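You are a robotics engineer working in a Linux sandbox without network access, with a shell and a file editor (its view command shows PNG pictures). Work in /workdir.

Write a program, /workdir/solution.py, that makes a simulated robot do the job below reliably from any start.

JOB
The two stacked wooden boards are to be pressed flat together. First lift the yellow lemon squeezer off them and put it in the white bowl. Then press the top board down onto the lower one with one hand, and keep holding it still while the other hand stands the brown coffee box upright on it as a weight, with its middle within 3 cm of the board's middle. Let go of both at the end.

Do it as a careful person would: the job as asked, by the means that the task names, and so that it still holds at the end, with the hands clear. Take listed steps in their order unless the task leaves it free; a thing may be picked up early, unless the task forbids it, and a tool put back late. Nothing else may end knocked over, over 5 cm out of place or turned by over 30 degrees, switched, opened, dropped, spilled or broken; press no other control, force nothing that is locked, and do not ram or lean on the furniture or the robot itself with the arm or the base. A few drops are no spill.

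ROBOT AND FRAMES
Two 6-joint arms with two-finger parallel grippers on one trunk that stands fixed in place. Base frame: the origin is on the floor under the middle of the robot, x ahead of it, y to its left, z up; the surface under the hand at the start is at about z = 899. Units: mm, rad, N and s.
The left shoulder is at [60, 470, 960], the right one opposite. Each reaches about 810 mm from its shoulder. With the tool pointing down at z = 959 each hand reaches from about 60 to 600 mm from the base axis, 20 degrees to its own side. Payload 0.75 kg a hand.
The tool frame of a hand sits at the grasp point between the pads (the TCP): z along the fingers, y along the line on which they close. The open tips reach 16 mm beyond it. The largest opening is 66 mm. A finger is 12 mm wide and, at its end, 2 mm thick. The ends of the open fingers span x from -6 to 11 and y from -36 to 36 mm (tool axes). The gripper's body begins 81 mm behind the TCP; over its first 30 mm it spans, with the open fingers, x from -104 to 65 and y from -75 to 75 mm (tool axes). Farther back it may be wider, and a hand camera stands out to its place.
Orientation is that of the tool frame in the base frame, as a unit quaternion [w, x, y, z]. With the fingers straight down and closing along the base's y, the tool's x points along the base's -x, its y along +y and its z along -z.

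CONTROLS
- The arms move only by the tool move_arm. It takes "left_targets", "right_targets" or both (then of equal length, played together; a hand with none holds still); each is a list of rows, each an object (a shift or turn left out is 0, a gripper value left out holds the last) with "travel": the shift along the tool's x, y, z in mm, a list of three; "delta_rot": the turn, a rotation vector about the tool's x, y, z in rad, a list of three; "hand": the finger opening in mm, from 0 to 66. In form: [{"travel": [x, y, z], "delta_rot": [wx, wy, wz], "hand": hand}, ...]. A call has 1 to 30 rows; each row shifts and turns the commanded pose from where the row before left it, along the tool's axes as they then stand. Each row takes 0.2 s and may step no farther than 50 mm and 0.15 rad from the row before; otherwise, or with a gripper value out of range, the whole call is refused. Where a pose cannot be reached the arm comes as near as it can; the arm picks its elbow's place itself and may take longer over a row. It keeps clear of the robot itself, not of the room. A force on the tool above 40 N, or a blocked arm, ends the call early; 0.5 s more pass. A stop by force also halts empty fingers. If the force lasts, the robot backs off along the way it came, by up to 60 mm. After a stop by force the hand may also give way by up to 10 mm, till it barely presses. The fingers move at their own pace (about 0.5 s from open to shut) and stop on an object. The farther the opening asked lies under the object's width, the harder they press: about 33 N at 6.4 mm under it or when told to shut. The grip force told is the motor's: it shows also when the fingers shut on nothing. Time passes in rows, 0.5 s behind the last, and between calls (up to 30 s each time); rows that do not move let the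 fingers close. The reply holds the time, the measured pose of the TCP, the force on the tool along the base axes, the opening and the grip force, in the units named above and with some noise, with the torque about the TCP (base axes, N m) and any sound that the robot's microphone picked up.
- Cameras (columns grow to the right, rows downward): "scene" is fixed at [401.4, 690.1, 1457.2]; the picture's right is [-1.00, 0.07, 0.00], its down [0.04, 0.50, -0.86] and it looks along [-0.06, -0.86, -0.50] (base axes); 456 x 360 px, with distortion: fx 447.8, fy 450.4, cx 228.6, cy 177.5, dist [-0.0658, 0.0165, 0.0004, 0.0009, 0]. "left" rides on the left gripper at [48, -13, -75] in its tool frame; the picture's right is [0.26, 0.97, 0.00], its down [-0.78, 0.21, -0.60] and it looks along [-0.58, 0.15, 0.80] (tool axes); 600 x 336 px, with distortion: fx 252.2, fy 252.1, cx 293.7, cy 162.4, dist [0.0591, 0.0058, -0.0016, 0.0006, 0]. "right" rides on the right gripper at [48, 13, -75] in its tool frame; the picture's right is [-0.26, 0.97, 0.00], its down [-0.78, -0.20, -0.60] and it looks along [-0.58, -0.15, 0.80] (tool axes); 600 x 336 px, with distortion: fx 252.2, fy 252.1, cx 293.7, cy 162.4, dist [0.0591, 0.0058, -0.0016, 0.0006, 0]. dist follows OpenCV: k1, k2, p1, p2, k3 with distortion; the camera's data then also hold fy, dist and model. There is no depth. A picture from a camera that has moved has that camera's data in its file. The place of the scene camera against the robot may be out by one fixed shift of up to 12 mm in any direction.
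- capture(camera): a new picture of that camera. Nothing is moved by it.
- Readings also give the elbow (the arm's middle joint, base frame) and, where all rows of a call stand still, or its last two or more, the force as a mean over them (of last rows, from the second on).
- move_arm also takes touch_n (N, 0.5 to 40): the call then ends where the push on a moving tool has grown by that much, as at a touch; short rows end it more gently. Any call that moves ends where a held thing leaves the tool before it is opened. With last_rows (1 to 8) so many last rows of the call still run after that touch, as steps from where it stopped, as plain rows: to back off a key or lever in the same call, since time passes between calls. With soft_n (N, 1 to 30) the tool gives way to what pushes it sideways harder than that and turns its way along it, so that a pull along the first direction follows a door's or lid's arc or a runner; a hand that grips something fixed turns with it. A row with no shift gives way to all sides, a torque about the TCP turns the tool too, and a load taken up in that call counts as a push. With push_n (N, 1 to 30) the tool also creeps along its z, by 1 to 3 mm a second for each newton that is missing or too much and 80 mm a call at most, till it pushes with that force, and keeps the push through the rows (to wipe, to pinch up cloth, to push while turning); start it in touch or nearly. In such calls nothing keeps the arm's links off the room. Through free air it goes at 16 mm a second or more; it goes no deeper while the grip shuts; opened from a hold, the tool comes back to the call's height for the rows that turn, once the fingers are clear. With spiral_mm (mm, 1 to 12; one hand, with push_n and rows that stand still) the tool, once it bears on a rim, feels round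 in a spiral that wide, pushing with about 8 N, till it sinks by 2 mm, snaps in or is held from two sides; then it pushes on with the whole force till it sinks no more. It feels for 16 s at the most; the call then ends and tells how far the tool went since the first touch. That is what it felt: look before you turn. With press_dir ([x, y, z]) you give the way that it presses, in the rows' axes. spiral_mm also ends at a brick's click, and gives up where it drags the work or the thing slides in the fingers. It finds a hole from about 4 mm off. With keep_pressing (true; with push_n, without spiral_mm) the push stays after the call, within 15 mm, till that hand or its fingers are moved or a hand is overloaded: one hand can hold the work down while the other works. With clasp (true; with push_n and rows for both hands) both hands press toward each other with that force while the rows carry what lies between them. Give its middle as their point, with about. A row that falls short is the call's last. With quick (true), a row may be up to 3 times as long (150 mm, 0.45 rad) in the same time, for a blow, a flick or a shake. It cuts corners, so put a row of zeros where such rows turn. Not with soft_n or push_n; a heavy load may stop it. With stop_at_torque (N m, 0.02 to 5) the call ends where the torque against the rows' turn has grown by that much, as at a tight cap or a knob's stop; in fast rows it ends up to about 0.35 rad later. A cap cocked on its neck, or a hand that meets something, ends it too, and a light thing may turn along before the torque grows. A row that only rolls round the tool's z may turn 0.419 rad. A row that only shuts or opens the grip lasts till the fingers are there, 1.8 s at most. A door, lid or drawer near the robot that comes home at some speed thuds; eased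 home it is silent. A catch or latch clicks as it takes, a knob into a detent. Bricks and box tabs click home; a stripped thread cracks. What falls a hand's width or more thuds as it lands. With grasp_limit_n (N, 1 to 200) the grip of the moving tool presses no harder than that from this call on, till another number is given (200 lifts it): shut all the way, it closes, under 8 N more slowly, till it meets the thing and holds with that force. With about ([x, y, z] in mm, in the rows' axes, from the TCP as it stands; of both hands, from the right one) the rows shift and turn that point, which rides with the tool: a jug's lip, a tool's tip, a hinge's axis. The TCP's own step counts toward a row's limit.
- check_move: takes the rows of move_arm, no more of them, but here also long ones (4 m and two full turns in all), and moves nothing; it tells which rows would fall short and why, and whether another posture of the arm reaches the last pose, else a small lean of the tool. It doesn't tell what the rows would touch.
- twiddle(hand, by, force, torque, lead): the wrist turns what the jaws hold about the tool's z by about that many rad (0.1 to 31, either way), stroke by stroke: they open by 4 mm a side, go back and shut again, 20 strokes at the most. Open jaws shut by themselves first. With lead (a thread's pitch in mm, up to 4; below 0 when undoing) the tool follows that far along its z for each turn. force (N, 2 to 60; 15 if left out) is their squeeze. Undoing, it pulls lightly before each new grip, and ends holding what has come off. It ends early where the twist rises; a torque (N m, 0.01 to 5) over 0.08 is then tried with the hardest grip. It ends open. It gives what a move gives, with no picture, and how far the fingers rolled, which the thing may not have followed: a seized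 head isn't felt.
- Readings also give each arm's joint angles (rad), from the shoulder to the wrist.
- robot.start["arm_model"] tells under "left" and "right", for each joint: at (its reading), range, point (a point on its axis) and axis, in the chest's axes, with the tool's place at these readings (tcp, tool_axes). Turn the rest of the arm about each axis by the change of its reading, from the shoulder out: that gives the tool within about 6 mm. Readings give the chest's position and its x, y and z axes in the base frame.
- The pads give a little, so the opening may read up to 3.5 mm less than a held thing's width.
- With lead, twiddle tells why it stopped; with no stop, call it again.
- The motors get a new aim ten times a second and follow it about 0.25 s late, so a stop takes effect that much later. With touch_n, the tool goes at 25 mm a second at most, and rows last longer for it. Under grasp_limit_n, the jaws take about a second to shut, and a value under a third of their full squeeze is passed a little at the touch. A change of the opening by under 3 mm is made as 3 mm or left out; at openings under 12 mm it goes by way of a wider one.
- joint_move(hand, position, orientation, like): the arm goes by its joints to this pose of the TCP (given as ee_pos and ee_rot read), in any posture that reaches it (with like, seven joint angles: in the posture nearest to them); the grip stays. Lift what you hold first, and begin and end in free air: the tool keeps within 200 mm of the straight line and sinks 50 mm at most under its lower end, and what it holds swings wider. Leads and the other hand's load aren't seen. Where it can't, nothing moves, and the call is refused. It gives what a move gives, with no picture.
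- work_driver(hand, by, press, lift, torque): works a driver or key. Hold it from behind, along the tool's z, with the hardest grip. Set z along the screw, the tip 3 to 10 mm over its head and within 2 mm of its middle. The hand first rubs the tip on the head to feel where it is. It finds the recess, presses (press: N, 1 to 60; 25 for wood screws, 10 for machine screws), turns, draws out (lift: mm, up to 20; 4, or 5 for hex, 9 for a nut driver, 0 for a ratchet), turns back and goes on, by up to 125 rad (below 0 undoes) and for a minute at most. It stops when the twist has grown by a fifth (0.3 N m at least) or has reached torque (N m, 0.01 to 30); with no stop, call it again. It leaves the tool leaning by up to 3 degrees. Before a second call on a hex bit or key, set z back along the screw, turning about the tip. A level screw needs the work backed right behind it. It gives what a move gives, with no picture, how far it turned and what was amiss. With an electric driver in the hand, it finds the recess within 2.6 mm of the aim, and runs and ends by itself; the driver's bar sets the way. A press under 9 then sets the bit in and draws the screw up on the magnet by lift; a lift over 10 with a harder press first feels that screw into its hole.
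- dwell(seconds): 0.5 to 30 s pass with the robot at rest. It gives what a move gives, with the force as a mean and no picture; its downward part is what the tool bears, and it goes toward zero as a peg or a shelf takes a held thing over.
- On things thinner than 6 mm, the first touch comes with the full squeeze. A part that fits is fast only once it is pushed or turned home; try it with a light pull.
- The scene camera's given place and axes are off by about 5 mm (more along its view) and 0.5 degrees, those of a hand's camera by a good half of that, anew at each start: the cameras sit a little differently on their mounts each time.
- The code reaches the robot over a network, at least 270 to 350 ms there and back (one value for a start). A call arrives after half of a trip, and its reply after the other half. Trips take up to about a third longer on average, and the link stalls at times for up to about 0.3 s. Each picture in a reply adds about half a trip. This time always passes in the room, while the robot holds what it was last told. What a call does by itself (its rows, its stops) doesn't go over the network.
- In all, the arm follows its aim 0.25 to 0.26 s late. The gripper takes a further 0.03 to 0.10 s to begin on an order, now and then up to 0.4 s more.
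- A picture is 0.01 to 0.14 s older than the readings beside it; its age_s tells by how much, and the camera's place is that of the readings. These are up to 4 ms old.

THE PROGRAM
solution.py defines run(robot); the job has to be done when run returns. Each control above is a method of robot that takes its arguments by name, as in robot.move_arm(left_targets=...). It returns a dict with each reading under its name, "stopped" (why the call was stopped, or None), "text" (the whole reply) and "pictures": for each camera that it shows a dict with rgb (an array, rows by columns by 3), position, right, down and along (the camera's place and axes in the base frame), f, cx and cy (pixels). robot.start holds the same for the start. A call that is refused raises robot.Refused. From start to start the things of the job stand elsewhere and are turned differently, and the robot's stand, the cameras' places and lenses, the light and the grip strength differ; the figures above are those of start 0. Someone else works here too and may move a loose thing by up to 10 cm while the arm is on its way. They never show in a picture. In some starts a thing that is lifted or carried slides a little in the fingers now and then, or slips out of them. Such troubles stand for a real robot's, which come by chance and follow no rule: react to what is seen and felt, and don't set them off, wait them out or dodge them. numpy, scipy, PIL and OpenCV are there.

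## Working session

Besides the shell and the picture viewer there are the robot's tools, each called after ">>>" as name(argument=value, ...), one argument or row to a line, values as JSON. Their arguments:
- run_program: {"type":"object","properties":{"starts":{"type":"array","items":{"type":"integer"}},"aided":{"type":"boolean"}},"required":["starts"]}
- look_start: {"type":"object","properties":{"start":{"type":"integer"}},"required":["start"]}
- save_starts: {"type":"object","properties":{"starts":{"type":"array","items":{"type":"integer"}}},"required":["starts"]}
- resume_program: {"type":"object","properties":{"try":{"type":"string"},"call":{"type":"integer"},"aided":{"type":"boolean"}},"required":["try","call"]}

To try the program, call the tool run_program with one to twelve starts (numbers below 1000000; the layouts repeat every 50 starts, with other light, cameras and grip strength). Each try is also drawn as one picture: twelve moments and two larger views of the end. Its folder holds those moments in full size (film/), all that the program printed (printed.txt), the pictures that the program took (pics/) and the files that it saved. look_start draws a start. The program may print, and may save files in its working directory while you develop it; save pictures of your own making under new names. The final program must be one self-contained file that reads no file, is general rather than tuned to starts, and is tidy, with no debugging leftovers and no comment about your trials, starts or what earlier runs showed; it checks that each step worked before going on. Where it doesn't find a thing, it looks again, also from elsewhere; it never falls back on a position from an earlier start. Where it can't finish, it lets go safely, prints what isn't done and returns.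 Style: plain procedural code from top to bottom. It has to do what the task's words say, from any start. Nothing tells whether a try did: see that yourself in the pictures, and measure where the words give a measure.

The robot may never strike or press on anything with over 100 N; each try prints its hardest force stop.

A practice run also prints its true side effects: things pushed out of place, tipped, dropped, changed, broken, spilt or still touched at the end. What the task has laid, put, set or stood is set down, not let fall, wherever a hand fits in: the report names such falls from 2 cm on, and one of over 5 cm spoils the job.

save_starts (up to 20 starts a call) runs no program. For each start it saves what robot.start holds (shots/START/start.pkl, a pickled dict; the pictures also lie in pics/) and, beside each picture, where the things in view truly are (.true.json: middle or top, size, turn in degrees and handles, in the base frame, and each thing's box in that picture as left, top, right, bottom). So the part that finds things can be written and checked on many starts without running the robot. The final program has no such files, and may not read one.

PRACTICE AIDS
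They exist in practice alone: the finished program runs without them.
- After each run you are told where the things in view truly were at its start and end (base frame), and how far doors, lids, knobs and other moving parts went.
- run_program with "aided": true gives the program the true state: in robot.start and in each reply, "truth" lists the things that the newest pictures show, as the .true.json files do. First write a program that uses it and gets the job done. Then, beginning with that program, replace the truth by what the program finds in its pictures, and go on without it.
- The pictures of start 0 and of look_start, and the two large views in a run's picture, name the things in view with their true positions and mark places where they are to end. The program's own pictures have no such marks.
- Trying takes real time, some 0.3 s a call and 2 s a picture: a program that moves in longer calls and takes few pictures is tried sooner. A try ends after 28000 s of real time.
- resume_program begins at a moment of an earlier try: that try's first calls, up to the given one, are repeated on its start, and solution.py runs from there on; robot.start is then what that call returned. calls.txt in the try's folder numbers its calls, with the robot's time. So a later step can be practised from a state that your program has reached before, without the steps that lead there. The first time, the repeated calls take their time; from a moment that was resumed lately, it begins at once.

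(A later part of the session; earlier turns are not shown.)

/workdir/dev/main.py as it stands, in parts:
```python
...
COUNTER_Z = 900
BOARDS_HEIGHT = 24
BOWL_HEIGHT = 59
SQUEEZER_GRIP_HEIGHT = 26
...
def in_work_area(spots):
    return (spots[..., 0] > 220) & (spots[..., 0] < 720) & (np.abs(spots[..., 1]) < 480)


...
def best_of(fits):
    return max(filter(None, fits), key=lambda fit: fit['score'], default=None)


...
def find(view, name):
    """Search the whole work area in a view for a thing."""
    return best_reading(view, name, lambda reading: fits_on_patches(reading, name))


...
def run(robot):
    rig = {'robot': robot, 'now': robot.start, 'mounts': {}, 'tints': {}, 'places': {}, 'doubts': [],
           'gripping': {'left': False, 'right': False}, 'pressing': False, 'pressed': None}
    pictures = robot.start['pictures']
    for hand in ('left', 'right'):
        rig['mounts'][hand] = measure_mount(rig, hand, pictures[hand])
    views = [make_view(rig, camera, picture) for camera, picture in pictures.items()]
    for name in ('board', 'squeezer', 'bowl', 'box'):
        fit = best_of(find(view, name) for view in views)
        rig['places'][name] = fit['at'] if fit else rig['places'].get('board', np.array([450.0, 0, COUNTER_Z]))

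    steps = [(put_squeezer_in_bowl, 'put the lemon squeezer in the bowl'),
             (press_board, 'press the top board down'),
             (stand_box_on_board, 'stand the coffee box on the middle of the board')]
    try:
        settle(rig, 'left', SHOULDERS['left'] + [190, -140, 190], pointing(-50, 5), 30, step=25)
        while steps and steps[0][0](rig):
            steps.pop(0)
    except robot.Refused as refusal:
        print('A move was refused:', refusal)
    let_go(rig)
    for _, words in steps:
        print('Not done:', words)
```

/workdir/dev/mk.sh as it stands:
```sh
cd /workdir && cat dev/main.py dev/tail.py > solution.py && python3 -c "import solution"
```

```bash
cd /workdir && export OMP_NUM_THREADS=1 OPENBLAS_NUM_THREADS=1 && python - <<'EOF'
p='dev/main.py';s=open(p).read()
s=s.replace("""BOARDS_HEIGHT = 24
""","""WORK_MIDDLE = np.array([470.0, 0, COUNTER_Z])
WORK_HALF_SIZE = (250, 480)
BOARDS_HEIGHT = 24
""",1)
s=s.replace("""    return (spots[..., 0] > 220) & (spots[..., 0] < 720) & (np.abs(spots[..., 1]) < 480)
""","""    return (np.abs(spots - WORK_MIDDLE)[..., :2] < WORK_HALF_SIZE).all(-1)
""")
s=s.replace("""    for name in ('board', 'squeezer', 'bowl', 'box'):
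        fit = best_of(find(view, name) for view in views)
        rig['places'][name] = fit['at'] if fit else rig['places'].get('board', np.array([450.0, 0, COUNTER_Z]))
""","""    # These places only tell where to look first: the search for a thing not yet seen begins at the board.
    for name in ('board', 'squeezer', 'bowl', 'box'):
        fit = best_of(find(view, name) for view in views)
        rig['places'][name] = fit['at'] if fit else rig['places'].get('board', WORK_MIDDLE)
""")
open(p,'w').write(s)
EOF
awk 'length>125' dev/main.py; diff dev/main_v4.py dev/main.py; python - <<'EOF'
import ast,re
s=open('dev/main.py').read();t=ast.parse(s)
names=[n.name for n in t.body if isinstance(n,ast.FunctionDef)]+[x.id for n in t.body if isinstance(n,ast.Assign) for x in n.targets]
print('unused:',[n for n in names if len(re.findall(r'\b'+n+r'\b',s))<2])
print('io:',re.findall(r'open\(|pickle|truth|imwrite|\.save\(',s))
EOF
cp dev/main.py solution.py; cp dev/main.py dev/main_v5.py; md5sum solution.py
```

```text
18a19,20
> WORK_MIDDLE = np.array([470.0, 0, COUNTER_Z])
> WORK_HALF_SIZE = (250, 480)
47a50,60
> def squeezer_shape(tilt=0, top=36):
>     """Upright, its origin is its middle; tipped about the x axis, it lies under the highest point of its rim."""
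>     shape = Rotation.from_euler('x', tilt, degrees=True).apply(np.vstack([ring(33, 0), ring(42, 16), ring(3, top)]))
>     rim = shape[24:48]
>     return shape - [0, rim[rim[:, 2].argmax(), 1] if tilt else 0, shape[:, 2].min()]
> 
> 
> def tipped_squeezer(tilt, foot, top=36):
>     return {'shape': squeezer_shape(tilt, top), 'feet': [foot], 'yaws': [0], 'fronts': [['bowl'], ['shaded bowl']]}
> 
> 
53c66
<     'squeezer': {'shape': np.vstack([ring(33, 0), ring(42, 16), ring(3, 36)]),
---
>     'squeezer': {'shape': squeezer_shape(),
61a75,83
> # A squeezer that falls between board and bowl is propped up by the board, leans on the bowl or rests on both.
> # On edge it is seen from the side, where the slim tip of its cone adds little to its outline.
> TIPPED = {
>     'propped': tipped_squeezer(27, COUNTER_Z),
>     'leaning': tipped_squeezer(-62, COUNTER_Z),
>     'on edge': tipped_squeezer(-73, COUNTER_Z, top=24),
>     'bridging': tipped_squeezer(-40, COUNTER_Z + BOARDS_HEIGHT),
> }
> THINGS.update(TIPPED)
69c91
<     return (spots[..., 0] > 220) & (spots[..., 0] < 720) & (np.abs(spots[..., 1]) < 480)
---
>     return (np.abs(spots - WORK_MIDDLE)[..., :2] < WORK_HALF_SIZE).all(-1)
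133c155,156
<     return margins
---
>     margins['shaded bowl'] = margins['bowl'] + 0.45
>     return margins | dict.fromkeys(TIPPED, margins['squeezer'])
251c274
<     return {'pose': pose, 'at': pose[:3], 'seen': seen.mean(), 'view': view,
---
>     return {'name': name, 'pose': pose, 'at': pose[:3], 'seen': seen.mean(), 'view': view,
396d418
<     rig['gripping'][hand] = True
397a420
>     rig['gripping'][hand] = True
464c487
< def close_in(rig, hand, name, fit, height, axes, stand_offs, play):
---
> def close_in(rig, hand, fit, height, axes, stand_offs, play):
466c489
<     planned = fit['at']
---
>     name, planned = fit['name'], fit['at']
486a510,514
> def steepest(place, least_tilt=20):
>     """The heading and the least tilt with which the right hand gets to a place with ease."""
>     return easiest('right', place, [(bearing('right', place), tilt) for tilt in range(least_tilt, 56, 2)])
> 
> 
489,490c517
<     place = squeezer['at'] + SQUEEZER_GRIP_HEIGHT * UP
<     heading, tilt = easiest('right', place, [(bearing('right', place), tilt) for tilt in range(20, 56, 2)])
---
>     heading, tilt = steepest(squeezer['at'] + SQUEEZER_GRIP_HEIGHT * UP)
494c521
<     if close_in(rig, 'right', 'squeezer', squeezer, SQUEEZER_GRIP_HEIGHT, axes, stand_offs, 2):
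---
>     if close_in(rig, 'right', squeezer, SQUEEZER_GRIP_HEIGHT, axes, stand_offs, 2):
507c534
<     axes = pointing(*easiest('right', over, [(bearing('right', over), t) for t in range(max(tilt - 12, 20), 56, 2)]))
---
>     axes = pointing(*steepest(over, max(tilt - 12, 20)))
530,539c557
< def move_squeezer(rig, squeezer, bowl):
<     """One attempt, which ends with the hand open and clear; whether the squeezer was set down in the bowl."""
<     laid = False
<     tilt = take_squeezer(rig, squeezer)
<     if tilt:
<         taken = tool_pose(rig, 'right')
<         laid = lower_into_bowl(rig, bowl, tilt)
<         if not laid:
<             put_back(rig, *taken)
<         rig['places']['squeezer'] = tool_pose(rig, 'right')[0]
---
> def leave_squeezer(rig):
543a562,573
> 
> 
> def move_squeezer(rig, squeezer, bowl):
>     """One attempt; whether the squeezer was set down in the bowl."""
>     tilt = take_squeezer(rig, squeezer)
>     if not tilt:
>         return False
>     taken = tool_pose(rig, 'right')
>     laid = lower_into_bowl(rig, bowl, tilt)
>     if not laid:
>         put_back(rig, *taken)
>     rig['places']['squeezer'] = tool_pose(rig, 'right')[0]
546a577,607
> def tipped_beside(fit, bowl):
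>     """Whether a tipped squeezer lies next to the bowl and slopes toward it or away from it."""
>     sideways, outward, _ = Rotation.from_rotvec(-fit['pose'][3] * UP).apply(fit['at'] - bowl['at'])
>     return abs(sideways) < outward < 170
> 
> 
> def find_tipped(rig, bowl):
>     """Look for a squeezer that lies tipped between board and bowl."""
>     aim_camera(rig, 'right', 0.6 * bowl['at'] + 0.4 * rig['places']['board'] + 40 * UP, 290)
>     view = look(rig, 'right')
>     fits = [find(view, name) for name in TIPPED]
>     return best_of(fit for fit in fits if fit and tipped_beside(fit, bowl))
> 
> 
> def right_squeezer(rig, tipped, bowl):
>     """Take a tipped squeezer by its raised edge and lay it on the board, where it settles on its foot."""
>     height = THINGS[tipped['name']]['shape'][:, 2].max() + 4
>     heading = np.degrees(tipped['pose'][3])
>     axes = pointing(*easiest('right', tipped['at'] + height * UP, [(heading, tilt) for tilt in range(20, 56, 2)]))
>     open_to(rig, 'right', 40)
>     if not close_in(rig, 'right', tipped, height, axes, (axes @ [22, 0, -62], 24 * UP), 3):
>         return
>     grip(rig, 'right', 15)
>     outward = (tipped['at'] - bowl['at']) * LEVEL / apart(tipped['at'], bowl['at'])
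>     lifted = tool_pose(rig, 'right')[0] + 35 * outward + 60 * UP
>     carry(rig, 'right', lifted, axes, 8, step=10)
>     if carry(rig, 'right', np.r_[rig['places']['board'][:2], lifted[2]], axes, 8):
>         rig['places']['squeezer'] = rig['places']['board']
>         set_down(rig, 'right')
> 
> 
556,557c617,623
<     for _ in range(8):
<         squeezer = bowl and seek(rig, 'right', 'squeezer')
---
>     for _ in range(10):
>         if not bowl:
>             return False
>         laid = False
>         squeezer = seek(rig, 'right', 'squeezer')
>         if not squeezer or 45 < apart(squeezer['at'], bowl['at']) < 105:
>             squeezer = best_of([squeezer, find_tipped(rig, bowl)])
560c626,630
<         laid = move_squeezer(rig, squeezer, bowl)
---
>         if squeezer['name'] in TIPPED:
>             right_squeezer(rig, squeezer, bowl)
>         else:
>             laid = move_squeezer(rig, squeezer, bowl)
>         leave_squeezer(rig)
618c688
<     if close_in(rig, 'left', 'box', box, BOX_GRIP_HEIGHT, axes, stand_offs, 4):
---
>     if close_in(rig, 'left', box, BOX_GRIP_HEIGHT, axes, stand_offs, 4):
707a778
>     # These places only tell where to look first: the search for a thing not yet seen begins at the board.
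710c781
<         rig['places'][name] = fit['at'] if fit else rig['places'].get('board', np.array([450.0, 0, COUNTER_Z]))
---
>         rig['places'][name] = fit['at'] if fit else rig['places'].get('board', WORK_MIDDLE)
unused: ['run']
io: []
42325edc7ffffab3c9fc28bbd299aad8  solution.py
```

```bash
cd /workdir && sed -i 's/right_squeezer/set_squeezer_upright/g' dev/main.py dev/fake4.py dev/tail.py && awk 'length>125' dev/main.py; cp dev/main.py solution.py; cp dev/main.py dev/main_v5.py; md5sum solution.py; python -c "import solution" && echo ok; ls runs | sed 's/.*start//' | sort -n | uniq | tr '\n' ' '; ls shots | sort -n | tr '\n' ' '
```

```text
90d825a704cfb8b3e9df666afbc2e21f  solution.py
ok
0 1 2 3 4 5 6 7 8 9 10 11 12 13 14 15 16 17 18 19 20 21 22 23 24 25 26 27 28 29 30 31 32 33 34 35 36 37 38 39 40 41 42 43 50 52 55 57 58 59 63 68 70 71 77 82 84 90 100 101 102 104 106 107 109 110 111 120 140 152 153 156 161 164 166 170 214 216 256 301 305 307 312 317 318 0 1 2 3 4 5 6 7 8 9 10 11 12 13 14 15 16 17 18 19 20 21 29 50 51 52 53 54 55 56 57 58 59 60 61 62 63 64 65 66 67 68 69 100 101 102 103 104 105 106 107 108 109 110 111 112 113 114 115 116 117 118 119 150 151 152 153 154 155 156 157 158 159 160 161 162 163 164 165 166 167 168 169 200 201 202 203 204 205 206 207 208 209 210 211 212 213 214 215 216 217 218 219 250 251 252 253 254 255 256 257 258 259 260 261 262 263 264 265 266 267 268 269 
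```

>>> run_program(
  starts=[44,45,46,47,48,49,1003,1013,1022,1027,1032,1040],
)

```text
start 44: the program ran to its end; ended at 213 s after 129 calls; force stops 0; side effects: none; picture: runs/042_start44/film.png
truly, at the start (base frame, mm): lemon squeezer middle [490.0, 0.0, 942.0], turned 90.0 degrees; cereal bowl middle [527.0, -176.0, 930.0], turned -78.0 degrees; wooden board middle [490.0, 0.0, 918.0], turned 180.0 degrees; ground coffee box middle [368.0, 184.0, 970.0], turned 90.0 degrees; kitchen timer dial middle [438.0, -330.0, 932.0], turned to 0.0 degrees (shut 0.0, open 327.0); kitchen timer middle [438.0, -330.0, 912.0], turned -90.0 degrees; wooden board middle [490.0, 0.0, 906.0], turned 180.0 degrees; bread roll middle [518.0, 330.0, 923.0]; red mug middle [700.0, -229.0, 946.0], turned -85.0 degrees
truly, at the end (base frame, mm): lemon squeezer middle [526.0, -176.0, 925.0], turned 72.0 degrees; cereal bowl middle [526.0, -175.0, 930.0], turned -78.0 degrees; wooden board middle [492.0, 2.0, 918.0], turned -180.0 degrees; ground coffee box middle [494.0, 3.0, 994.0], turned 106.0 degrees; wooden board middle [491.0, 1.0, 906.0], turned -180.0 degrees; bread roll middle [518.0, 330.0, 923.0]; kitchen timer dial middle [438.0, -330.0, 932.0], turned to 0.0 degrees (shut 0.0, open 327.0); kitchen timer middle [438.0, -330.0, 912.0], turned -90.0 degrees; dinner plate middle [738.0, 150.0, 912.0], turned -93.0 degrees; red mug middle [700.0, -229.0, 946.0], turned -85.0 degrees; egg middle [411.0, 510.0, 924.0], turned -121.0 degrees; cloth drawer middle [562.0, 155.0, 737.0], slid to -0.0 (shut 0.0, open 408.0); small egg tray middle [408.0, 530.0, 911.0], turned -90.0 degrees
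truly, parts that move: kitchen timer dial turns from 0 (shut) to 327 (open) degrees: 0 at the start, 0 to 0 on the way, 0 at the end; mini oven temperature dial turns from 0 (shut) to 270 (open) degrees: 0 at the start, 0 to 0 on the way, 0 at the end; dishwasher start button slides from 0 (shut) to 2 (open) mm: -0 at the start, -0 to -0 on the way, -0 at the end; mini oven timer dial turns from 0 (shut) to 270 (open) degrees: -0 at the start, -0 to -0 on the way, -0 at the end; sandwich press plate turns from 0 (shut) to 100 (open) degrees: -0 at the start, -0 to -0 on the way, -0 at the end; cloth drawer slides from 0 (shut) to 408 (open) mm: -0 at the start, -0 to -0 on the way, -0 at the end

start 45: the program ran to its end; ended at 124 s after 67 calls; force stops 0; side effects: none; picture: runs/042_start45/film.png
truly, at the start (base frame, mm): lemon squeezer middle [440.0, 0.0, 942.0], turned 90.0 degrees; cereal bowl middle [491.0, -185.0, 930.0], turned -19.0 degrees; wooden board middle [440.0, 0.0, 918.0], turned 180.0 degrees; ground coffee box middle [313.0, 257.0, 970.0], turned 90.0 degrees; wooden board middle [440.0, 0.0, 906.0], turned 180.0 degrees; kitchen timer dial middle [388.0, -330.0, 932.0], turned to 0.0 degrees (shut 0.0, open 327.0); kitchen timer middle [388.0, -330.0, 912.0], turned -90.0 degrees; bread roll middle [468.0, 330.0, 923.0]; red mug middle [650.0, -229.0, 946.0], turned -85.0 degrees
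truly, at the end (base frame, mm): lemon squeezer middle [491.0, -186.0, 925.0], turned 72.0 degrees; cereal bowl middle [491.0, -185.0, 930.0], turned -19.0 degrees; wooden board middle [442.0, 1.0, 918.0], turned -180.0 degrees; ground coffee box middle [439.0, 2.0, 994.0], turned 91.0 degrees; wooden board middle [441.0, 0.0, 906.0], turned -180.0 degrees; bread roll middle [468.0, 330.0, 923.0]; kitchen timer dial middle [388.0, -330.0, 932.0], turned to 0.0 degrees (shut 0.0, open 327.0); kitchen timer middle [388.0, -330.0, 912.0], turned -90.0 degrees; dinner plate middle [688.0, 150.0, 912.0], turned -93.0 degrees; red mug middle [650.0, -229.0, 946.0], turned -85.0 degrees; cloth drawer middle [512.0, 155.0, 737.0], slid to -0.0 (shut 0.0, open 408.0)
truly, parts that move: kitchen timer dial turns from 0 (shut) to 327 (open) degrees: 0 at the start, 0 to 0 on the way, 0 at the end; dishwasher start button slides from 0 (shut) to 2 (open) mm: -0 at the start, -0 to -0 on the way, -0 at the end; sandwich press plate turns from 0 (shut) to 100 (open) degrees: -0 at the start, -0 to -0 on the way, -0 at the end; cloth drawer slides from 0 (shut) to 408 (open) mm: -0 at the start, -0 to -0 on the way, -0 at the end; dishwasher program dial turns from 0 (shut) to 240 (open) degrees: 0 at the start, 0 to 0 on the way, 0 at the end

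start 46: the program ran to its end; ended at 126 s after 66 calls; force stops 0; side effects: none; picture: runs/042_start46/film.png
truly, at the start (base frame, mm): lemon squeezer middle [440.0, 0.0, 942.0], turned 90.0 degrees; cereal bowl middle [514.0, -194.0, 930.0], turned -5.0 degrees; wooden board middle [440.0, 0.0, 918.0], turned 180.0 degrees; ground coffee box middle [512.0, 136.0, 970.0], turned 90.0 degrees; wooden board middle [440.0, 0.0, 906.0], turned 180.0 degrees; kitchen timer dial middle [388.0, -330.0, 932.0], turned to 0.0 degrees (shut 0.0, open 327.0); kitchen timer middle [388.0, -330.0, 912.0], turned -90.0 degrees; bread roll middle [468.0, 330.0, 923.0]; red mug middle [650.0, -229.0, 946.0], turned -85.0 degrees; egg middle [361.0, 510.0, 924.0], turned -121.0 degrees
truly, at the end (base frame, mm): lemon squeezer middle [513.0, -195.0, 925.0], turned 69.0 degrees; cereal bowl middle [514.0, -194.0, 930.0], turned -5.0 degrees; wooden board middle [441.0, 1.0, 918.0], turned -180.0 degrees; ground coffee box middle [441.0, -4.0, 994.0], turned 91.0 degrees; wooden board middle [441.0, 1.0, 906.0], turned -180.0 degrees; bread roll middle [468.0, 330.0, 923.0]; kitchen timer dial middle [388.0, -330.0, 932.0], turned to 0.0 degrees (shut 0.0, open 327.0); kitchen timer middle [388.0, -330.0, 912.0], turned -90.0 degrees; dinner plate middle [688.0, 150.0, 912.0], turned -93.0 degrees; red mug middle [650.0, -229.0, 946.0], turned -85.0 degrees; egg middle [361.0, 510.0, 924.0], turned -121.0 degrees
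truly, parts that move: kitchen timer dial turns from 0 (shut) to 327 (open) degrees: 0 at the start, 0 to 0 on the way, 0 at the end; mini oven temperature dial turns from 0 (shut) to 270 (open) degrees: 0 at the start, 0 to 0 on the way, 0 at the end; mini oven timer dial turns from 0 (shut) to 270 (open) degrees: -0 at the start, -0 to -0 on the way, -0 at the end; dishwasher start button slides from 0 (shut) to 2 (open) mm: -0 at the start, -0 to -0 on the way, -0 at the end; sandwich press plate turns from 0 (shut) to 100 (open) degrees: -0 at the start, -0 to -0 on the way, -0 at the end; cloth drawer slides from 0 (shut) to 408 (open) mm: -0 at the start, -0 to -0 on the way, -0 at the end

start 47: the program ran to its end; ended at 123 s after 68 calls; force stops 0; side effects: none; picture: runs/042_start47/film.png
truly, at the start (base frame, mm): lemon squeezer middle [440.0, 0.0, 942.0], turned 90.0 degrees; cereal bowl middle [501.0, -195.0, 930.0], turned -83.0 degrees; wooden board middle [440.0, 0.0, 918.0], turned -180.0 degrees; ground coffee box middle [407.0, 138.0, 970.0], turned 90.0 degrees; wooden board middle [440.0, 0.0, 906.0], turned -180.0 degrees; kitchen timer dial middle [388.0, -330.0, 932.0], turned to 0.0 degrees (shut 0.0, open 327.0); kitchen timer middle [388.0, -330.0, 912.0], turned -90.0 degrees; bread roll middle [468.0, 330.0, 923.0]; red mug middle [650.0, -228.0, 946.0], turned -85.0 degrees; egg middle [361.0, 510.0, 924.0], turned -121.0 degrees
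truly, at the end (base frame, mm): lemon squeezer middle [501.0, -195.0, 925.0], turned 72.0 degrees; cereal bowl middle [501.0, -195.0, 930.0], turned -83.0 degrees; wooden board middle [441.0, 1.0, 918.0], turned 180.0 degrees; ground coffee box middle [446.0, -4.0, 994.0], turned 87.0 degrees; wooden board middle [441.0, 1.0, 906.0], turned 180.0 degrees; bread roll middle [468.0, 330.0, 923.0]; kitchen timer dial middle [388.0, -330.0, 932.0], turned to 0.0 degrees (shut 0.0, open 327.0); kitchen timer middle [388.0, -330.0, 912.0], turned -90.0 degrees; dinner plate middle [688.0, 150.0, 912.0], turned -93.0 degrees; red mug middle [650.0, -228.0, 946.0], turned -85.0 degrees; egg middle [361.0, 510.0, 924.0], turned -121.0 degrees; cloth drawer middle [512.0, 155.0, 737.0], slid to -0.0 (shut 0.0, open 408.0)
truly, parts that move: kitchen timer dial turns from 0 (shut) to 327 (open) degrees: 0 at the start, 0 to 0 on the way, 0 at the end; mini oven temperature dial turns from 0 (shut) to 270 (open) degrees: 0 at the start, 0 to 0 on the way, 0 at the end; mini oven timer dial turns from 0 (shut) to 270 (open) degrees: -0 at the start, -0 to -0 on the way, -0 at the end; dishwasher start button slides from 0 (shut) to 2 (open) mm: -0 at the start, -0 to -0 on the way, -0 at the end; sandwich press plate turns from 0 (shut) to 100 (open) degrees: -0 at the start, -0 to -0 on the way, -0 at the end; cloth drawer slides from 0 (shut) to 408 (open) mm: -0 at the start, -0 to -0 on the way, -0 at the end

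start 48: the program ran to its end; ended at 134 s after 76 calls; force stops 0; side effects: none; picture: runs/042_start48/film.png
truly, at the start (base frame, mm): lemon squeezer middle [440.0, 0.0, 942.0], turned 90.0 degrees; cereal bowl middle [451.0, -178.0, 930.0], turned 178.0 degrees; wooden board middle [440.0, 0.0, 918.0], turned 180.0 degrees; ground coffee box middle [299.0, 172.0, 970.0], turned 90.0 degrees; wooden board middle [440.0, 0.0, 906.0], turned 180.0 degrees; kitchen timer dial middle [388.0, -330.0, 932.0], turned to 0.0 degrees (shut 0.0, open 327.0); kitchen timer middle [388.0, -330.0, 912.0], turned -90.0 degrees; bread roll middle [468.0, 330.0, 923.0]; red mug middle [650.0, -229.0, 946.0], turned -85.0 degrees
truly, at the end (base frame, mm): lemon squeezer middle [449.0, -177.0, 925.0], turned 83.0 degrees; cereal bowl middle [450.0, -177.0, 930.0], turned 178.0 degrees; wooden board middle [441.0, 1.0, 918.0], turned -180.0 degrees; ground coffee box middle [437.0, -3.0, 994.0], turned 89.0 degrees; wooden board middle [440.0, 0.0, 906.0], turned -180.0 degrees; kitchen timer dial middle [388.0, -330.0, 932.0], turned to 0.0 degrees (shut 0.0, open 327.0); bread roll middle [468.0, 330.0, 923.0]; kitchen timer middle [388.0, -330.0, 912.0], turned -90.0 degrees; dinner plate middle [688.0, 150.0, 912.0], turned -93.0 degrees; red mug middle [650.0, -229.0, 946.0], turned -85.0 degrees
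truly, parts that move: kitchen timer dial turns from 0 (shut) to 327 (open) degrees: 0 at the start, 0 to 0 on the way, 0 at the end; mini oven temperature dial turns from 0 (shut) to 270 (open) degrees: 0 at the start, 0 to 0 on the way, 0 at the end; mini oven timer dial turns from 0 (shut) to 270 (open) degrees: -0 at the start, -0 to -0 on the way, -0 at the end; dishwasher start button slides from 0 (shut) to 2 (open) mm: -0 at the start, -0 to -0 on the way, -0 at the end; sandwich press plate turns from 0 (shut) to 100 (open) degrees: -0 at the start, -0 to -0 on the way, -0 at the end; cloth drawer slides from 0 (shut) to 408 (open) mm: -0 at the start, -0 to -0 on the way, -0 at the end

start 49: the program ran to its end; ended at 141 s after 78 calls; force stops 0; side effects: none; picture: runs/042_start49/film.png
truly, at the start (base frame, mm): lemon squeezer middle [440.0, 100.0, 942.0], turned 90.0 degrees; cereal bowl middle [465.0, -90.0, 930.0], turned 75.0 degrees; wooden board middle [440.0, 100.0, 918.0], turned 180.0 degrees; ground coffee box middle [454.0, 292.0, 970.0], turned 90.0 degrees; bread roll middle [468.0, 430.0, 923.0]; wooden board middle [440.0, 100.0, 906.0], turned 180.0 degrees; kitchen timer dial middle [388.0, -230.0, 932.0], turned to 0.0 degrees (shut 0.0, open 327.0); sandwich press plate middle [601.0, -450.0, 993.0], turned to -0.0 degrees (shut 0.0, open 100.0); used coffee filter pack middle [368.0, -710.0, 914.0], turned -90.0 degrees; saucer middle [368.0, -710.0, 908.0], turned -76.0 degrees; kitchen timer middle [388.0, -230.0, 912.0], turned -90.0 degrees; sandwich press middle [624.0, -450.0, 934.0], turned -90.0 degrees; egg middle [361.0, 610.0, 924.0], turned -121.0 degrees; dinner plate middle [688.0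, 250.0, 912.0], turned -93.0 degrees; small egg tray middle [358.0, 630.0, 911.0], turned -90.0 degrees; cloth drawer middle [512.0, 255.0, 737.0], slid to -0.0 (shut 0.0, open 408.0)
truly, at the end (base frame, mm): lemon squeezer middle [465.0, -92.0, 925.0], turned 70.0 degrees; cereal bowl middle [466.0, -91.0, 930.0], turned 74.0 degrees; wooden board middle [441.0, 100.0, 918.0], turned 180.0 degrees; ground coffee box middle [448.0, 94.0, 994.0], turned 91.0 degrees; wooden board middle [440.0, 100.0, 906.0], turned 180.0 degrees; kitchen timer dial middle [388.0, -230.0, 932.0], turned to 0.0 degrees (shut 0.0, open 327.0); kitchen timer middle [388.0, -230.0, 912.0], turned -90.0 degrees; bread roll middle [468.0, 430.0, 923.0]; red mug middle [650.0, -129.0, 946.0], turned -85.0 degrees; dinner plate middle [688.0, 250.0, 912.0], turned -93.0 degrees
truly, parts that move: kitchen timer dial turns from 0 (shut) to 327 (open) degrees: 0 at the start, 0 to 0 on the way, 0 at the end; sandwich press plate turns from 0 (shut) to 100 (open) degrees: -0 at the start, -0 to -0 on the way, -0 at the end; cloth drawer slides from 0 (shut) to 408 (open) mm: -0 at the start, -0 to -0 on the way, -0 at the end; mini oven timer dial turns from 0 (shut) to 270 (open) degrees: -0 at the start, -0 to -0 on the way, -0 at the end

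start 1003: the program ran to its end; ended at 121 s after 67 calls; force stops 0; side effects: none; picture: runs/042_start1003/film.png
truly, at the start (base frame, mm): lemon squeezer middle [490.0, 50.0, 942.0], turned 90.0 degrees; cereal bowl middle [476.0, -122.0, 930.0], turned -91.0 degrees; wooden board middle [490.0, 50.0, 918.0], turned 180.0 degrees; ground coffee box middle [440.0, 270.0, 970.0], turned 90.0 degrees; kitchen timer dial middle [438.0, -280.0, 932.0], turned to 0.0 degrees (shut 0.0, open 327.0); wooden board middle [490.0, 50.0, 906.0], turned 180.0 degrees; kitchen timer middle [438.0, -280.0, 912.0], turned -90.0 degrees; bread roll middle [518.0, 380.0, 923.0]; egg middle [411.0, 560.0, 924.0], turned -121.0 degrees
truly, at the end (base frame, mm): lemon squeezer middle [475.0, -123.0, 925.0], turned 75.0 degrees; cereal bowl middle [475.0, -123.0, 930.0], turned -91.0 degrees; wooden board middle [492.0, 51.0, 918.0], turned -180.0 degrees; ground coffee box middle [493.0, 49.0, 994.0], turned 92.0 degrees; wooden board middle [491.0, 51.0, 906.0], turned -180.0 degrees; kitchen timer dial middle [438.0, -280.0, 932.0], turned to 0.0 degrees (shut 0.0, open 327.0); bread roll middle [518.0, 380.0, 923.0]; kitchen timer middle [438.0, -280.0, 912.0], turned -90.0 degrees; red mug middle [700.0, -179.0, 946.0], turned -85.0 degrees; dinner plate middle [738.0, 200.0, 912.0], turned -93.0 degrees; egg middle [411.0, 560.0, 924.0], turned -121.0 degrees
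truly, parts that move: kitchen timer dial turns from 0 (shut) to 327 (open) degrees: 0 at the start, 0 to 0 on the way, 0 at the end; dishwasher start button slides from 0 (shut) to 2 (open) mm: -0 at the start, -0 to -0 on the way, -0 at the end; mini oven temperature dial turns from 0 (shut) to 270 (open) degrees: -0 at the start, -0 to -0 on the way, -0 at the end; sandwich press plate turns from 0 (shut) to 100 (open) degrees: -0 at the start, -0 to -0 on the way, -0 at the end; cloth drawer slides from 0 (shut) to 408 (open) mm: -0 at the start, -0 to -0 on the way, -0 at the end; mini oven timer dial turns from 0 (shut) to 270 (open) degrees: -0 at the start, -0 to -0 on the way, -0 at the end

start 1013: the program ran to its end; ended at 254 s after 151 calls; force stops 0; side effects: none; picture: runs/042_start1013/film.png
truly, at the start (base frame, mm): lemon squeezer middle [440.0, -50.0, 942.0], turned 90.0 degrees; cereal bowl middle [479.0, -245.0, 930.0], turned 99.0 degrees; wooden board middle [440.0, -50.0, 918.0], turned 180.0 degrees; ground coffee box middle [434.0, 111.0, 970.0], turned 90.0 degrees; kitchen timer dial middle [388.0, -380.0, 932.0], turned to 0.0 degrees (shut 0.0, open 327.0); kitchen timer middle [388.0, -380.0, 912.0], turned -90.0 degrees; wooden board middle [440.0, -50.0, 906.0], turned 180.0 degrees; bread roll middle [468.0, 280.0, 923.0]; red mug middle [650.0, -279.0, 946.0], turned -85.0 degrees; egg middle [361.0, 460.0, 924.0], turned -121.0 degrees
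truly, at the end (base frame, mm): lemon squeezer middle [477.0, -246.0, 925.0], turned 64.0 degrees; cereal bowl middle [478.0, -246.0, 930.0], turned 99.0 degrees; wooden board middle [441.0, -48.0, 918.0], turned 180.0 degrees; ground coffee box middle [433.0, -52.0, 994.0], turned 106.0 degrees; wooden board middle [441.0, -49.0, 906.0], turned 180.0 degrees; bread roll middle [468.0, 280.0, 923.0]; kitchen timer dial middle [388.0, -380.0, 932.0], turned to 0.0 degrees (shut 0.0, open 327.0); kitchen timer middle [388.0, -380.0, 912.0], turned -90.0 degrees; dinner plate middle [688.0, 100.0, 912.0], turned -93.0 degrees; red mug middle [650.0, -279.0, 946.0], turned -85.0 degrees; egg middle [361.0, 460.0, 924.0], turned -121.0 degrees; cloth drawer middle [512.0, 105.0, 737.0], slid to -0.0 (shut 0.0, open 408.0)
truly, parts that move: kitchen timer dial turns from 0 (shut) to 327 (open) degrees: 0 at the start, 0 to 0 on the way, 0 at the end; mini oven temperature dial turns from 0 (shut) to 270 (open) degrees: 0 at the start, 0 to 0 on the way, 0 at the end; mini oven timer dial turns from 0 (shut) to 270 (open) degrees: -0 at the start, -0 to -0 on the way, -0 at the end; dishwasher start button slides from 0 (shut) to 2 (open) mm: -0 at the start, -0 to -0 on the way, -0 at the end; sandwich press plate turns from 0 (shut) to 100 (open) degrees: -0 at the start, -0 to -0 on the way, -0 at the end; cloth drawer slides from 0 (shut) to 408 (open) mm: -0 at the start, -0 to -0 on the way, -0 at the end; sandwich press switch turns from -7 (shut) to 7 (open) degrees: -7 at the start, -7 to -7 on the way, -7 at the end

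start 1022: the program ran to its end; ended at 190 s after 116 calls; force stops 0; side effects: none; picture: runs/042_start1022/film.png
truly, at the start (base frame, mm): lemon squeezer middle [490.0, 0.0, 942.0], turned 90.0 degrees; cereal bowl middle [536.0, -183.0, 930.0], turned -168.0 degrees; wooden board middle [490.0, 0.0, 918.0], turned 180.0 degrees; ground coffee box middle [370.0, 145.0, 970.0], turned 90.0 degrees; wooden board middle [490.0, 0.0, 906.0], turned 180.0 degrees; kitchen timer middle [438.0, -330.0, 912.0], turned -90.0 degrees; bread roll middle [518.0, 330.0, 923.0]
truly, at the end (base frame, mm): lemon squeezer middle [536.0, -183.0, 925.0], turned 73.0 degrees; cereal bowl middle [536.0, -183.0, 930.0], turned -168.0 degrees; wooden board middle [491.0, 1.0, 918.0], turned 180.0 degrees; ground coffee box middle [497.0, 1.0, 994.0], turned 106.0 degrees; wooden board middle [490.0, 0.0, 906.0], turned 180.0 degrees; bread roll middle [518.0, 330.0, 923.0]; kitchen timer dial middle [438.0, -330.0, 932.0], turned to 0.0 degrees (shut 0.0, open 327.0); kitchen timer middle [438.0, -330.0, 912.0], turned -90.0 degrees; dinner plate middle [738.0, 150.0, 912.0], turned -93.0 degrees; red mug middle [700.0, -229.0, 946.0], turned -85.0 degrees; cloth drawer middle [562.0, 155.0, 737.0], slid to -0.0 (shut 0.0, open 408.0)
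truly, parts that move: dishwasher start button slides from 0 (shut) to 2 (open) mm: -0 at the start, -0 to -0 on the way, -0 at the end; sandwich press plate turns from 0 (shut) to 100 (open) degrees: -0 at the start, -0 to -0 on the way, -0 at the end; kitchen timer dial turns from 0 (shut) to 327 (open) degrees: 0 at the start, 0 to 0 on the way, 0 at the end; mini oven timer dial turns from 0 (shut) to 270 (open) degrees: -0 at the start, -0 to -0 on the way, -0 at the end; cloth drawer slides from 0 (shut) to 408 (open) mm: -0 at the start, -0 to -0 on the way, -0 at the end

start 1027: the program ran to its end; ended at 121 s after 69 calls; force stops 0; side effects: none; picture: runs/042_start1027/film.png
truly, at the start (base frame, mm): lemon squeezer middle [440.0, 50.0, 942.0], turned 90.0 degrees; cereal bowl middle [511.0, -132.0, 930.0], turned -96.0 degrees; wooden board middle [440.0, 50.0, 918.0], turned 180.0 degrees; ground coffee box middle [516.0, 192.0, 970.0], turned 90.0 degrees; wooden board middle [440.0, 50.0, 906.0], turned 180.0 degrees; kitchen timer dial middle [388.0, -280.0, 932.0], turned to 0.0 degrees (shut 0.0, open 327.0); kitchen timer middle [388.0, -280.0, 912.0], turned -90.0 degrees; bread roll middle [468.0, 380.0, 923.0]; red mug middle [650.0, -179.0, 946.0], turned -85.0 degrees
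truly, at the end (base frame, mm): lemon squeezer middle [510.0, -132.0, 925.0], turned 74.0 degrees; cereal bowl middle [511.0, -132.0, 930.0], turned -97.0 degrees; wooden board middle [441.0, 51.0, 918.0], turned -180.0 degrees; ground coffee box middle [440.0, 42.0, 994.0], turned 91.0 degrees; wooden board middle [441.0, 51.0, 906.0], turned -180.0 degrees; kitchen timer dial middle [388.0, -280.0, 932.0], turned to 0.0 degrees (shut 0.0, open 327.0); kitchen timer middle [388.0, -280.0, 912.0], turned -90.0 degrees; bread roll middle [468.0, 380.0, 923.0]; red mug middle [650.0, -179.0, 946.0], turned -85.0 degrees; dinner plate middle [688.0, 200.0, 912.0], turned -93.0 degrees
truly, parts that move: kitchen timer dial turns from 0 (shut) to 327 (open) degrees: 0 at the start, 0 to 0 on the way, 0 at the end; mini oven temperature dial turns from 0 (shut) to 270 (open) degrees: 0 at the start, 0 to 0 on the way, 0 at the end; dishwasher start button slides from 0 (shut) to 2 (open) mm: -0 at the start, -0 to -0 on the way, -0 at the end; mini oven timer dial turns from 0 (shut) to 270 (open) degrees: -0 at the start, -0 to -0 on the way, -0 at the end; sandwich press plate turns from 0 (shut) to 100 (open) degrees: -0 at the start, -0 to -0 on the way, -0 at the end; cloth drawer slides from 0 (shut) to 408 (open) mm: -0 at the start, -0 to -0 on the way, -0 at the end

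start 1032: the program ran to its end; ended at 120 s after 72 calls; force stops 0; side effects: none; picture: runs/042_start1032/film.png
truly, at the start (base frame, mm): lemon squeezer middle [440.0, -100.0, 942.0], turned 90.0 degrees; cereal bowl middle [493.0, -285.0, 930.0], turned 171.0 degrees; wooden board middle [440.0, -100.0, 918.0], turned 180.0 degrees; ground coffee box middle [464.0, 116.0, 970.0], turned 90.0 degrees; mini oven temperature dial middle [451.0, 518.0, 1092.0], turned to 0.0 degrees (shut 0.0, open 270.0); mini oven timer dial middle [451.0, 518.0, 994.0], turned to -0.0 degrees (shut 0.0, open 270.0); egg middle [362.0, 457.0, 924.0], turned -154.0 degrees; egg middle [361.0, 410.0, 924.0], turned -121.0 degrees; small egg tray middle [358.0, 430.0, 911.0], turned -90.0 degrees; kitchen timer dial middle [388.0, -430.0, 932.0], turned to 0.0 degrees (shut 0.0, open 327.0); kitchen timer middle [388.0, -430.0, 912.0], turned -90.0 degrees; mini oven door middle [465.0, 739.0, 1043.0], turned to -0.0 degrees (shut 0.0, open 88.0); wooden board middle [440.0, -100.0, 906.0], turned 180.0 degrees; bread roll middle [468.0, 230.0, 923.0]; red mug middle [650.0, -329.0, 946.0], turned -85.0 degrees
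truly, at the end (base frame, mm): lemon squeezer middle [492.0, -286.0, 925.0], turned 69.0 degrees; cereal bowl middle [492.0, -285.0, 930.0], turned 171.0 degrees; wooden board middle [442.0, -98.0, 918.0], turned -180.0 degrees; ground coffee box middle [443.0, -102.0, 994.0], turned 125.0 degrees; wooden board middle [441.0, -99.0, 906.0], turned -180.0 degrees; bread roll middle [468.0, 230.0, 923.0]; kitchen timer dial middle [388.0, -430.0, 932.0], turned to 0.0 degrees (shut 0.0, open 327.0); kitchen timer middle [388.0, -430.0, 912.0], turned -90.0 degrees; egg middle [361.0, 410.0, 924.0], turned -121.0 degrees; dinner plate middle [688.0, 50.0, 912.0], turned -93.0 degrees; red mug middle [650.0, -329.0, 946.0], turned -85.0 degrees; small egg tray middle [358.0, 430.0, 911.0], turned -90.0 degrees; cloth drawer middle [512.0, 55.0, 737.0], slid to -0.0 (shut 0.0, open 408.0); egg middle [362.0, 457.0, 924.0], turned -154.0 degrees
truly, parts that move: mini oven temperature dial turns from 0 (shut) to 270 (open) degrees: 0 at the start, 0 to 0 on the way, 0 at the end; mini oven timer dial turns from 0 (shut) to 270 (open) degrees: -0 at the start, -0 to -0 on the way, -0 at the end; kitchen timer dial turns from 0 (shut) to 327 (open) degrees: 0 at the start, 0 to 0 on the way, 0 at the end; mini oven door turns from 0 (shut) to 88 (open) degrees: -0 at the start, -0 to -0 on the way, -0 at the end; sandwich press plate turns from 0 (shut) to 100 (open) degrees: -0 at the start, -0 to -0 on the way, -0 at the end; cloth drawer slides from 0 (shut) to 408 (open) mm: -0 at the start, -0 to -0 on the way, -0 at the end

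start 1040: the program ran to its end; ended at 158 s after 90 calls; force stops 0; side effects: none; picture: runs/042_start1040/film.png
truly, at the start (base frame, mm): lemon squeezer middle [490.0, -50.0, 942.0], turned 90.0 degrees; cereal bowl middle [486.0, -249.0, 930.0], turned -88.0 degrees; wooden board middle [490.0, -50.0, 918.0], turned 180.0 degrees; ground coffee box middle [538.0, 160.0, 970.0], turned 90.0 degrees; kitchen timer dial middle [438.0, -380.0, 932.0], turned to 0.0 degrees (shut 0.0, open 327.0); kitchen timer middle [438.0, -380.0, 912.0], turned -90.0 degrees; wooden board middle [490.0, -50.0, 906.0], turned 180.0 degrees; bread roll middle [518.0, 280.0, 923.0]; egg middle [411.0, 460.0, 924.0], turned -121.0 degrees; red mug middle [700.0, -279.0, 946.0], turned -85.0 degrees
truly, at the end (base frame, mm): lemon squeezer middle [482.0, -249.0, 925.0], turned 73.0 degrees; cereal bowl middle [483.0, -249.0, 930.0], turned -90.0 degrees; wooden board middle [491.0, -48.0, 918.0], turned 180.0 degrees; ground coffee box middle [488.0, -52.0, 994.0], turned 129.0 degrees; wooden board middle [491.0, -49.0, 906.0], turned 180.0 degrees; bread roll middle [518.0, 280.0, 923.0]; kitchen timer dial middle [438.0, -380.0, 932.0], turned to 0.0 degrees (shut 0.0, open 327.0); kitchen timer middle [438.0, -380.0, 912.0], turned -90.0 degrees; egg middle [411.0, 460.0, 924.0], turned -121.0 degrees; dinner plate middle [738.0, 100.0, 912.0], turned -93.0 degrees; red mug middle [700.0, -279.0, 946.0], turned -85.0 degrees; small egg tray middle [408.0, 480.0, 911.0], turned -90.0 degrees; cloth drawer middle [562.0, 105.0, 737.0], slid to -0.0 (shut 0.0, open 408.0); egg middle [412.0, 507.0, 924.0], turned -154.0 degrees
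truly, parts that move: kitchen timer dial turns from 0 (shut) to 327 (open) degrees: 0 at the start, 0 to 0 on the way, 0 at the end; mini oven temperature dial turns from 0 (shut) to 270 (open) degrees: 0 at the start, 0 to 0 on the way, 0 at the end; mini oven timer dial turns from 0 (shut) to 270 (open) degrees: -0 at the start, -0 to -0 on the way, -0 at the end; dishwasher start button slides from 0 (shut) to 2 (open) mm: -0 at the start, -0 to -0 on the way, -0 at the end; sandwich press plate turns from 0 (shut) to 100 (open) degrees: -0 at the start, -0 to -0 on the way, -0 at the end; cloth drawer slides from 0 (shut) to 408 (open) mm: -0 at the start, -0 to -0 on the way, -0 at the end
```

```bash
cd /workdir && ls runs/042_start44; head -12 runs/042_start44/calls.txt | cut -c1-220; for s in 44 45 46 47 48 49 1003 1013 1022 1027 1032 1040; do echo "== $s: printed [$(cat runs/042_start$s/printed.txt)] stops: $(grep -ci 'stop\|left the' runs/042_start$s/calls.txt)"; grep -i 'stop\|left the' runs/042_start$s/calls.txt | cut -c1-200; done; cat dev/sheet.py
```

```text
calls.txt
film
film.png
pics
printed.txt
solution.py
1 8.3 s move_arm
2 10.3 s move_arm
3 10.6 s capture
4 13.0 s move_arm
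5 13.4 s capture
6 14.7 s move_arm
7 17.3 s move_arm
8 17.6 s capture
9 20.2 s move_arm
10 21.4 s move_arm
11 24.0 s move_arm
12 24.3 s capture
== 44: printed [] stops: 0
== 45: printed [] stops: 0
== 46: printed [] stops: 0
== 47: printed [] stops: 0
== 48: printed [] stops: 0
== 49: printed [] stops: 0
== 1003: printed [] stops: 0
== 1013: printed [] stops: 0
== 1022: printed [] stops: 0
== 1027: printed [] stops: 0
== 1032: printed [] stops: 0
== 1040: printed [] stops: 0
import sys,glob,os
from PIL import Image,ImageDraw
out=sys.argv[1];rows=[]
ims=[]
for d in sys.argv[2:]:
    for f in sorted(glob.glob(d+'/pics/*.png')):
        if os.path.basename(f).startswith('000'): continue
        im=Image.open(f).convert('RGB')
        if 'scene' not in f: im=im.rotate(180)
        im=im.resize((300,168));ImageDraw.Draw(im).text((3,155),d.split('_')[-1]+' '+os.path.basename(f)[:-4],fill=(0,255,0));ims.append(im)
n=6;S=Image.new('RGB',(300*n,168*((len(ims)+n-1)//n)))
for i,im in enumerate(ims): S.paste(im,(300*(i%n),168*(i//n)))
S.save(out)
```

```bash
cd /workdir && python dev/sheet.py /tmp/sheet.png runs/042_start44 runs/042_start1013 && python -c "
from PIL import Image;print(Image.open('/tmp/sheet.png').size, Image.open('runs/042_start44/film.png').size)"; ls runs/042_start44/film runs/042_start44/pics | grep -v json | tr '\n' ' '
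```

```text
(1800, 2352) (1280, 1000)
runs/042_start44/film: 00_0s.png 01_20s.png 02_32s.png 03_49s.png 04_70s.png 05_86s.png 06_98s.png 07_119s.png 08_143s.png 09_168s.png 10_188s.png 11_213s.png  runs/042_start44/pics: 000_left.png 000_right.png 000_scene.png 004_right.png 006_right.png 010_right.png 015_right.png 018_right.png 021_right.png 024_right.png 036_right.png 038_right.png 042_right.png 044_right.png 049_right.png 052_right.png 055_right.png 058_right.png 066_right.png 076_right.png 078_right.png 083_right.png 086_right.png 094_right.png 106_right.png 108_right.png 112_right.png 120_left.png 122_left.png 124_left.png 127_left.png 130_left.png 136_left.png 139_left.png 141_left.png 144_left.png 154_left.png 
```

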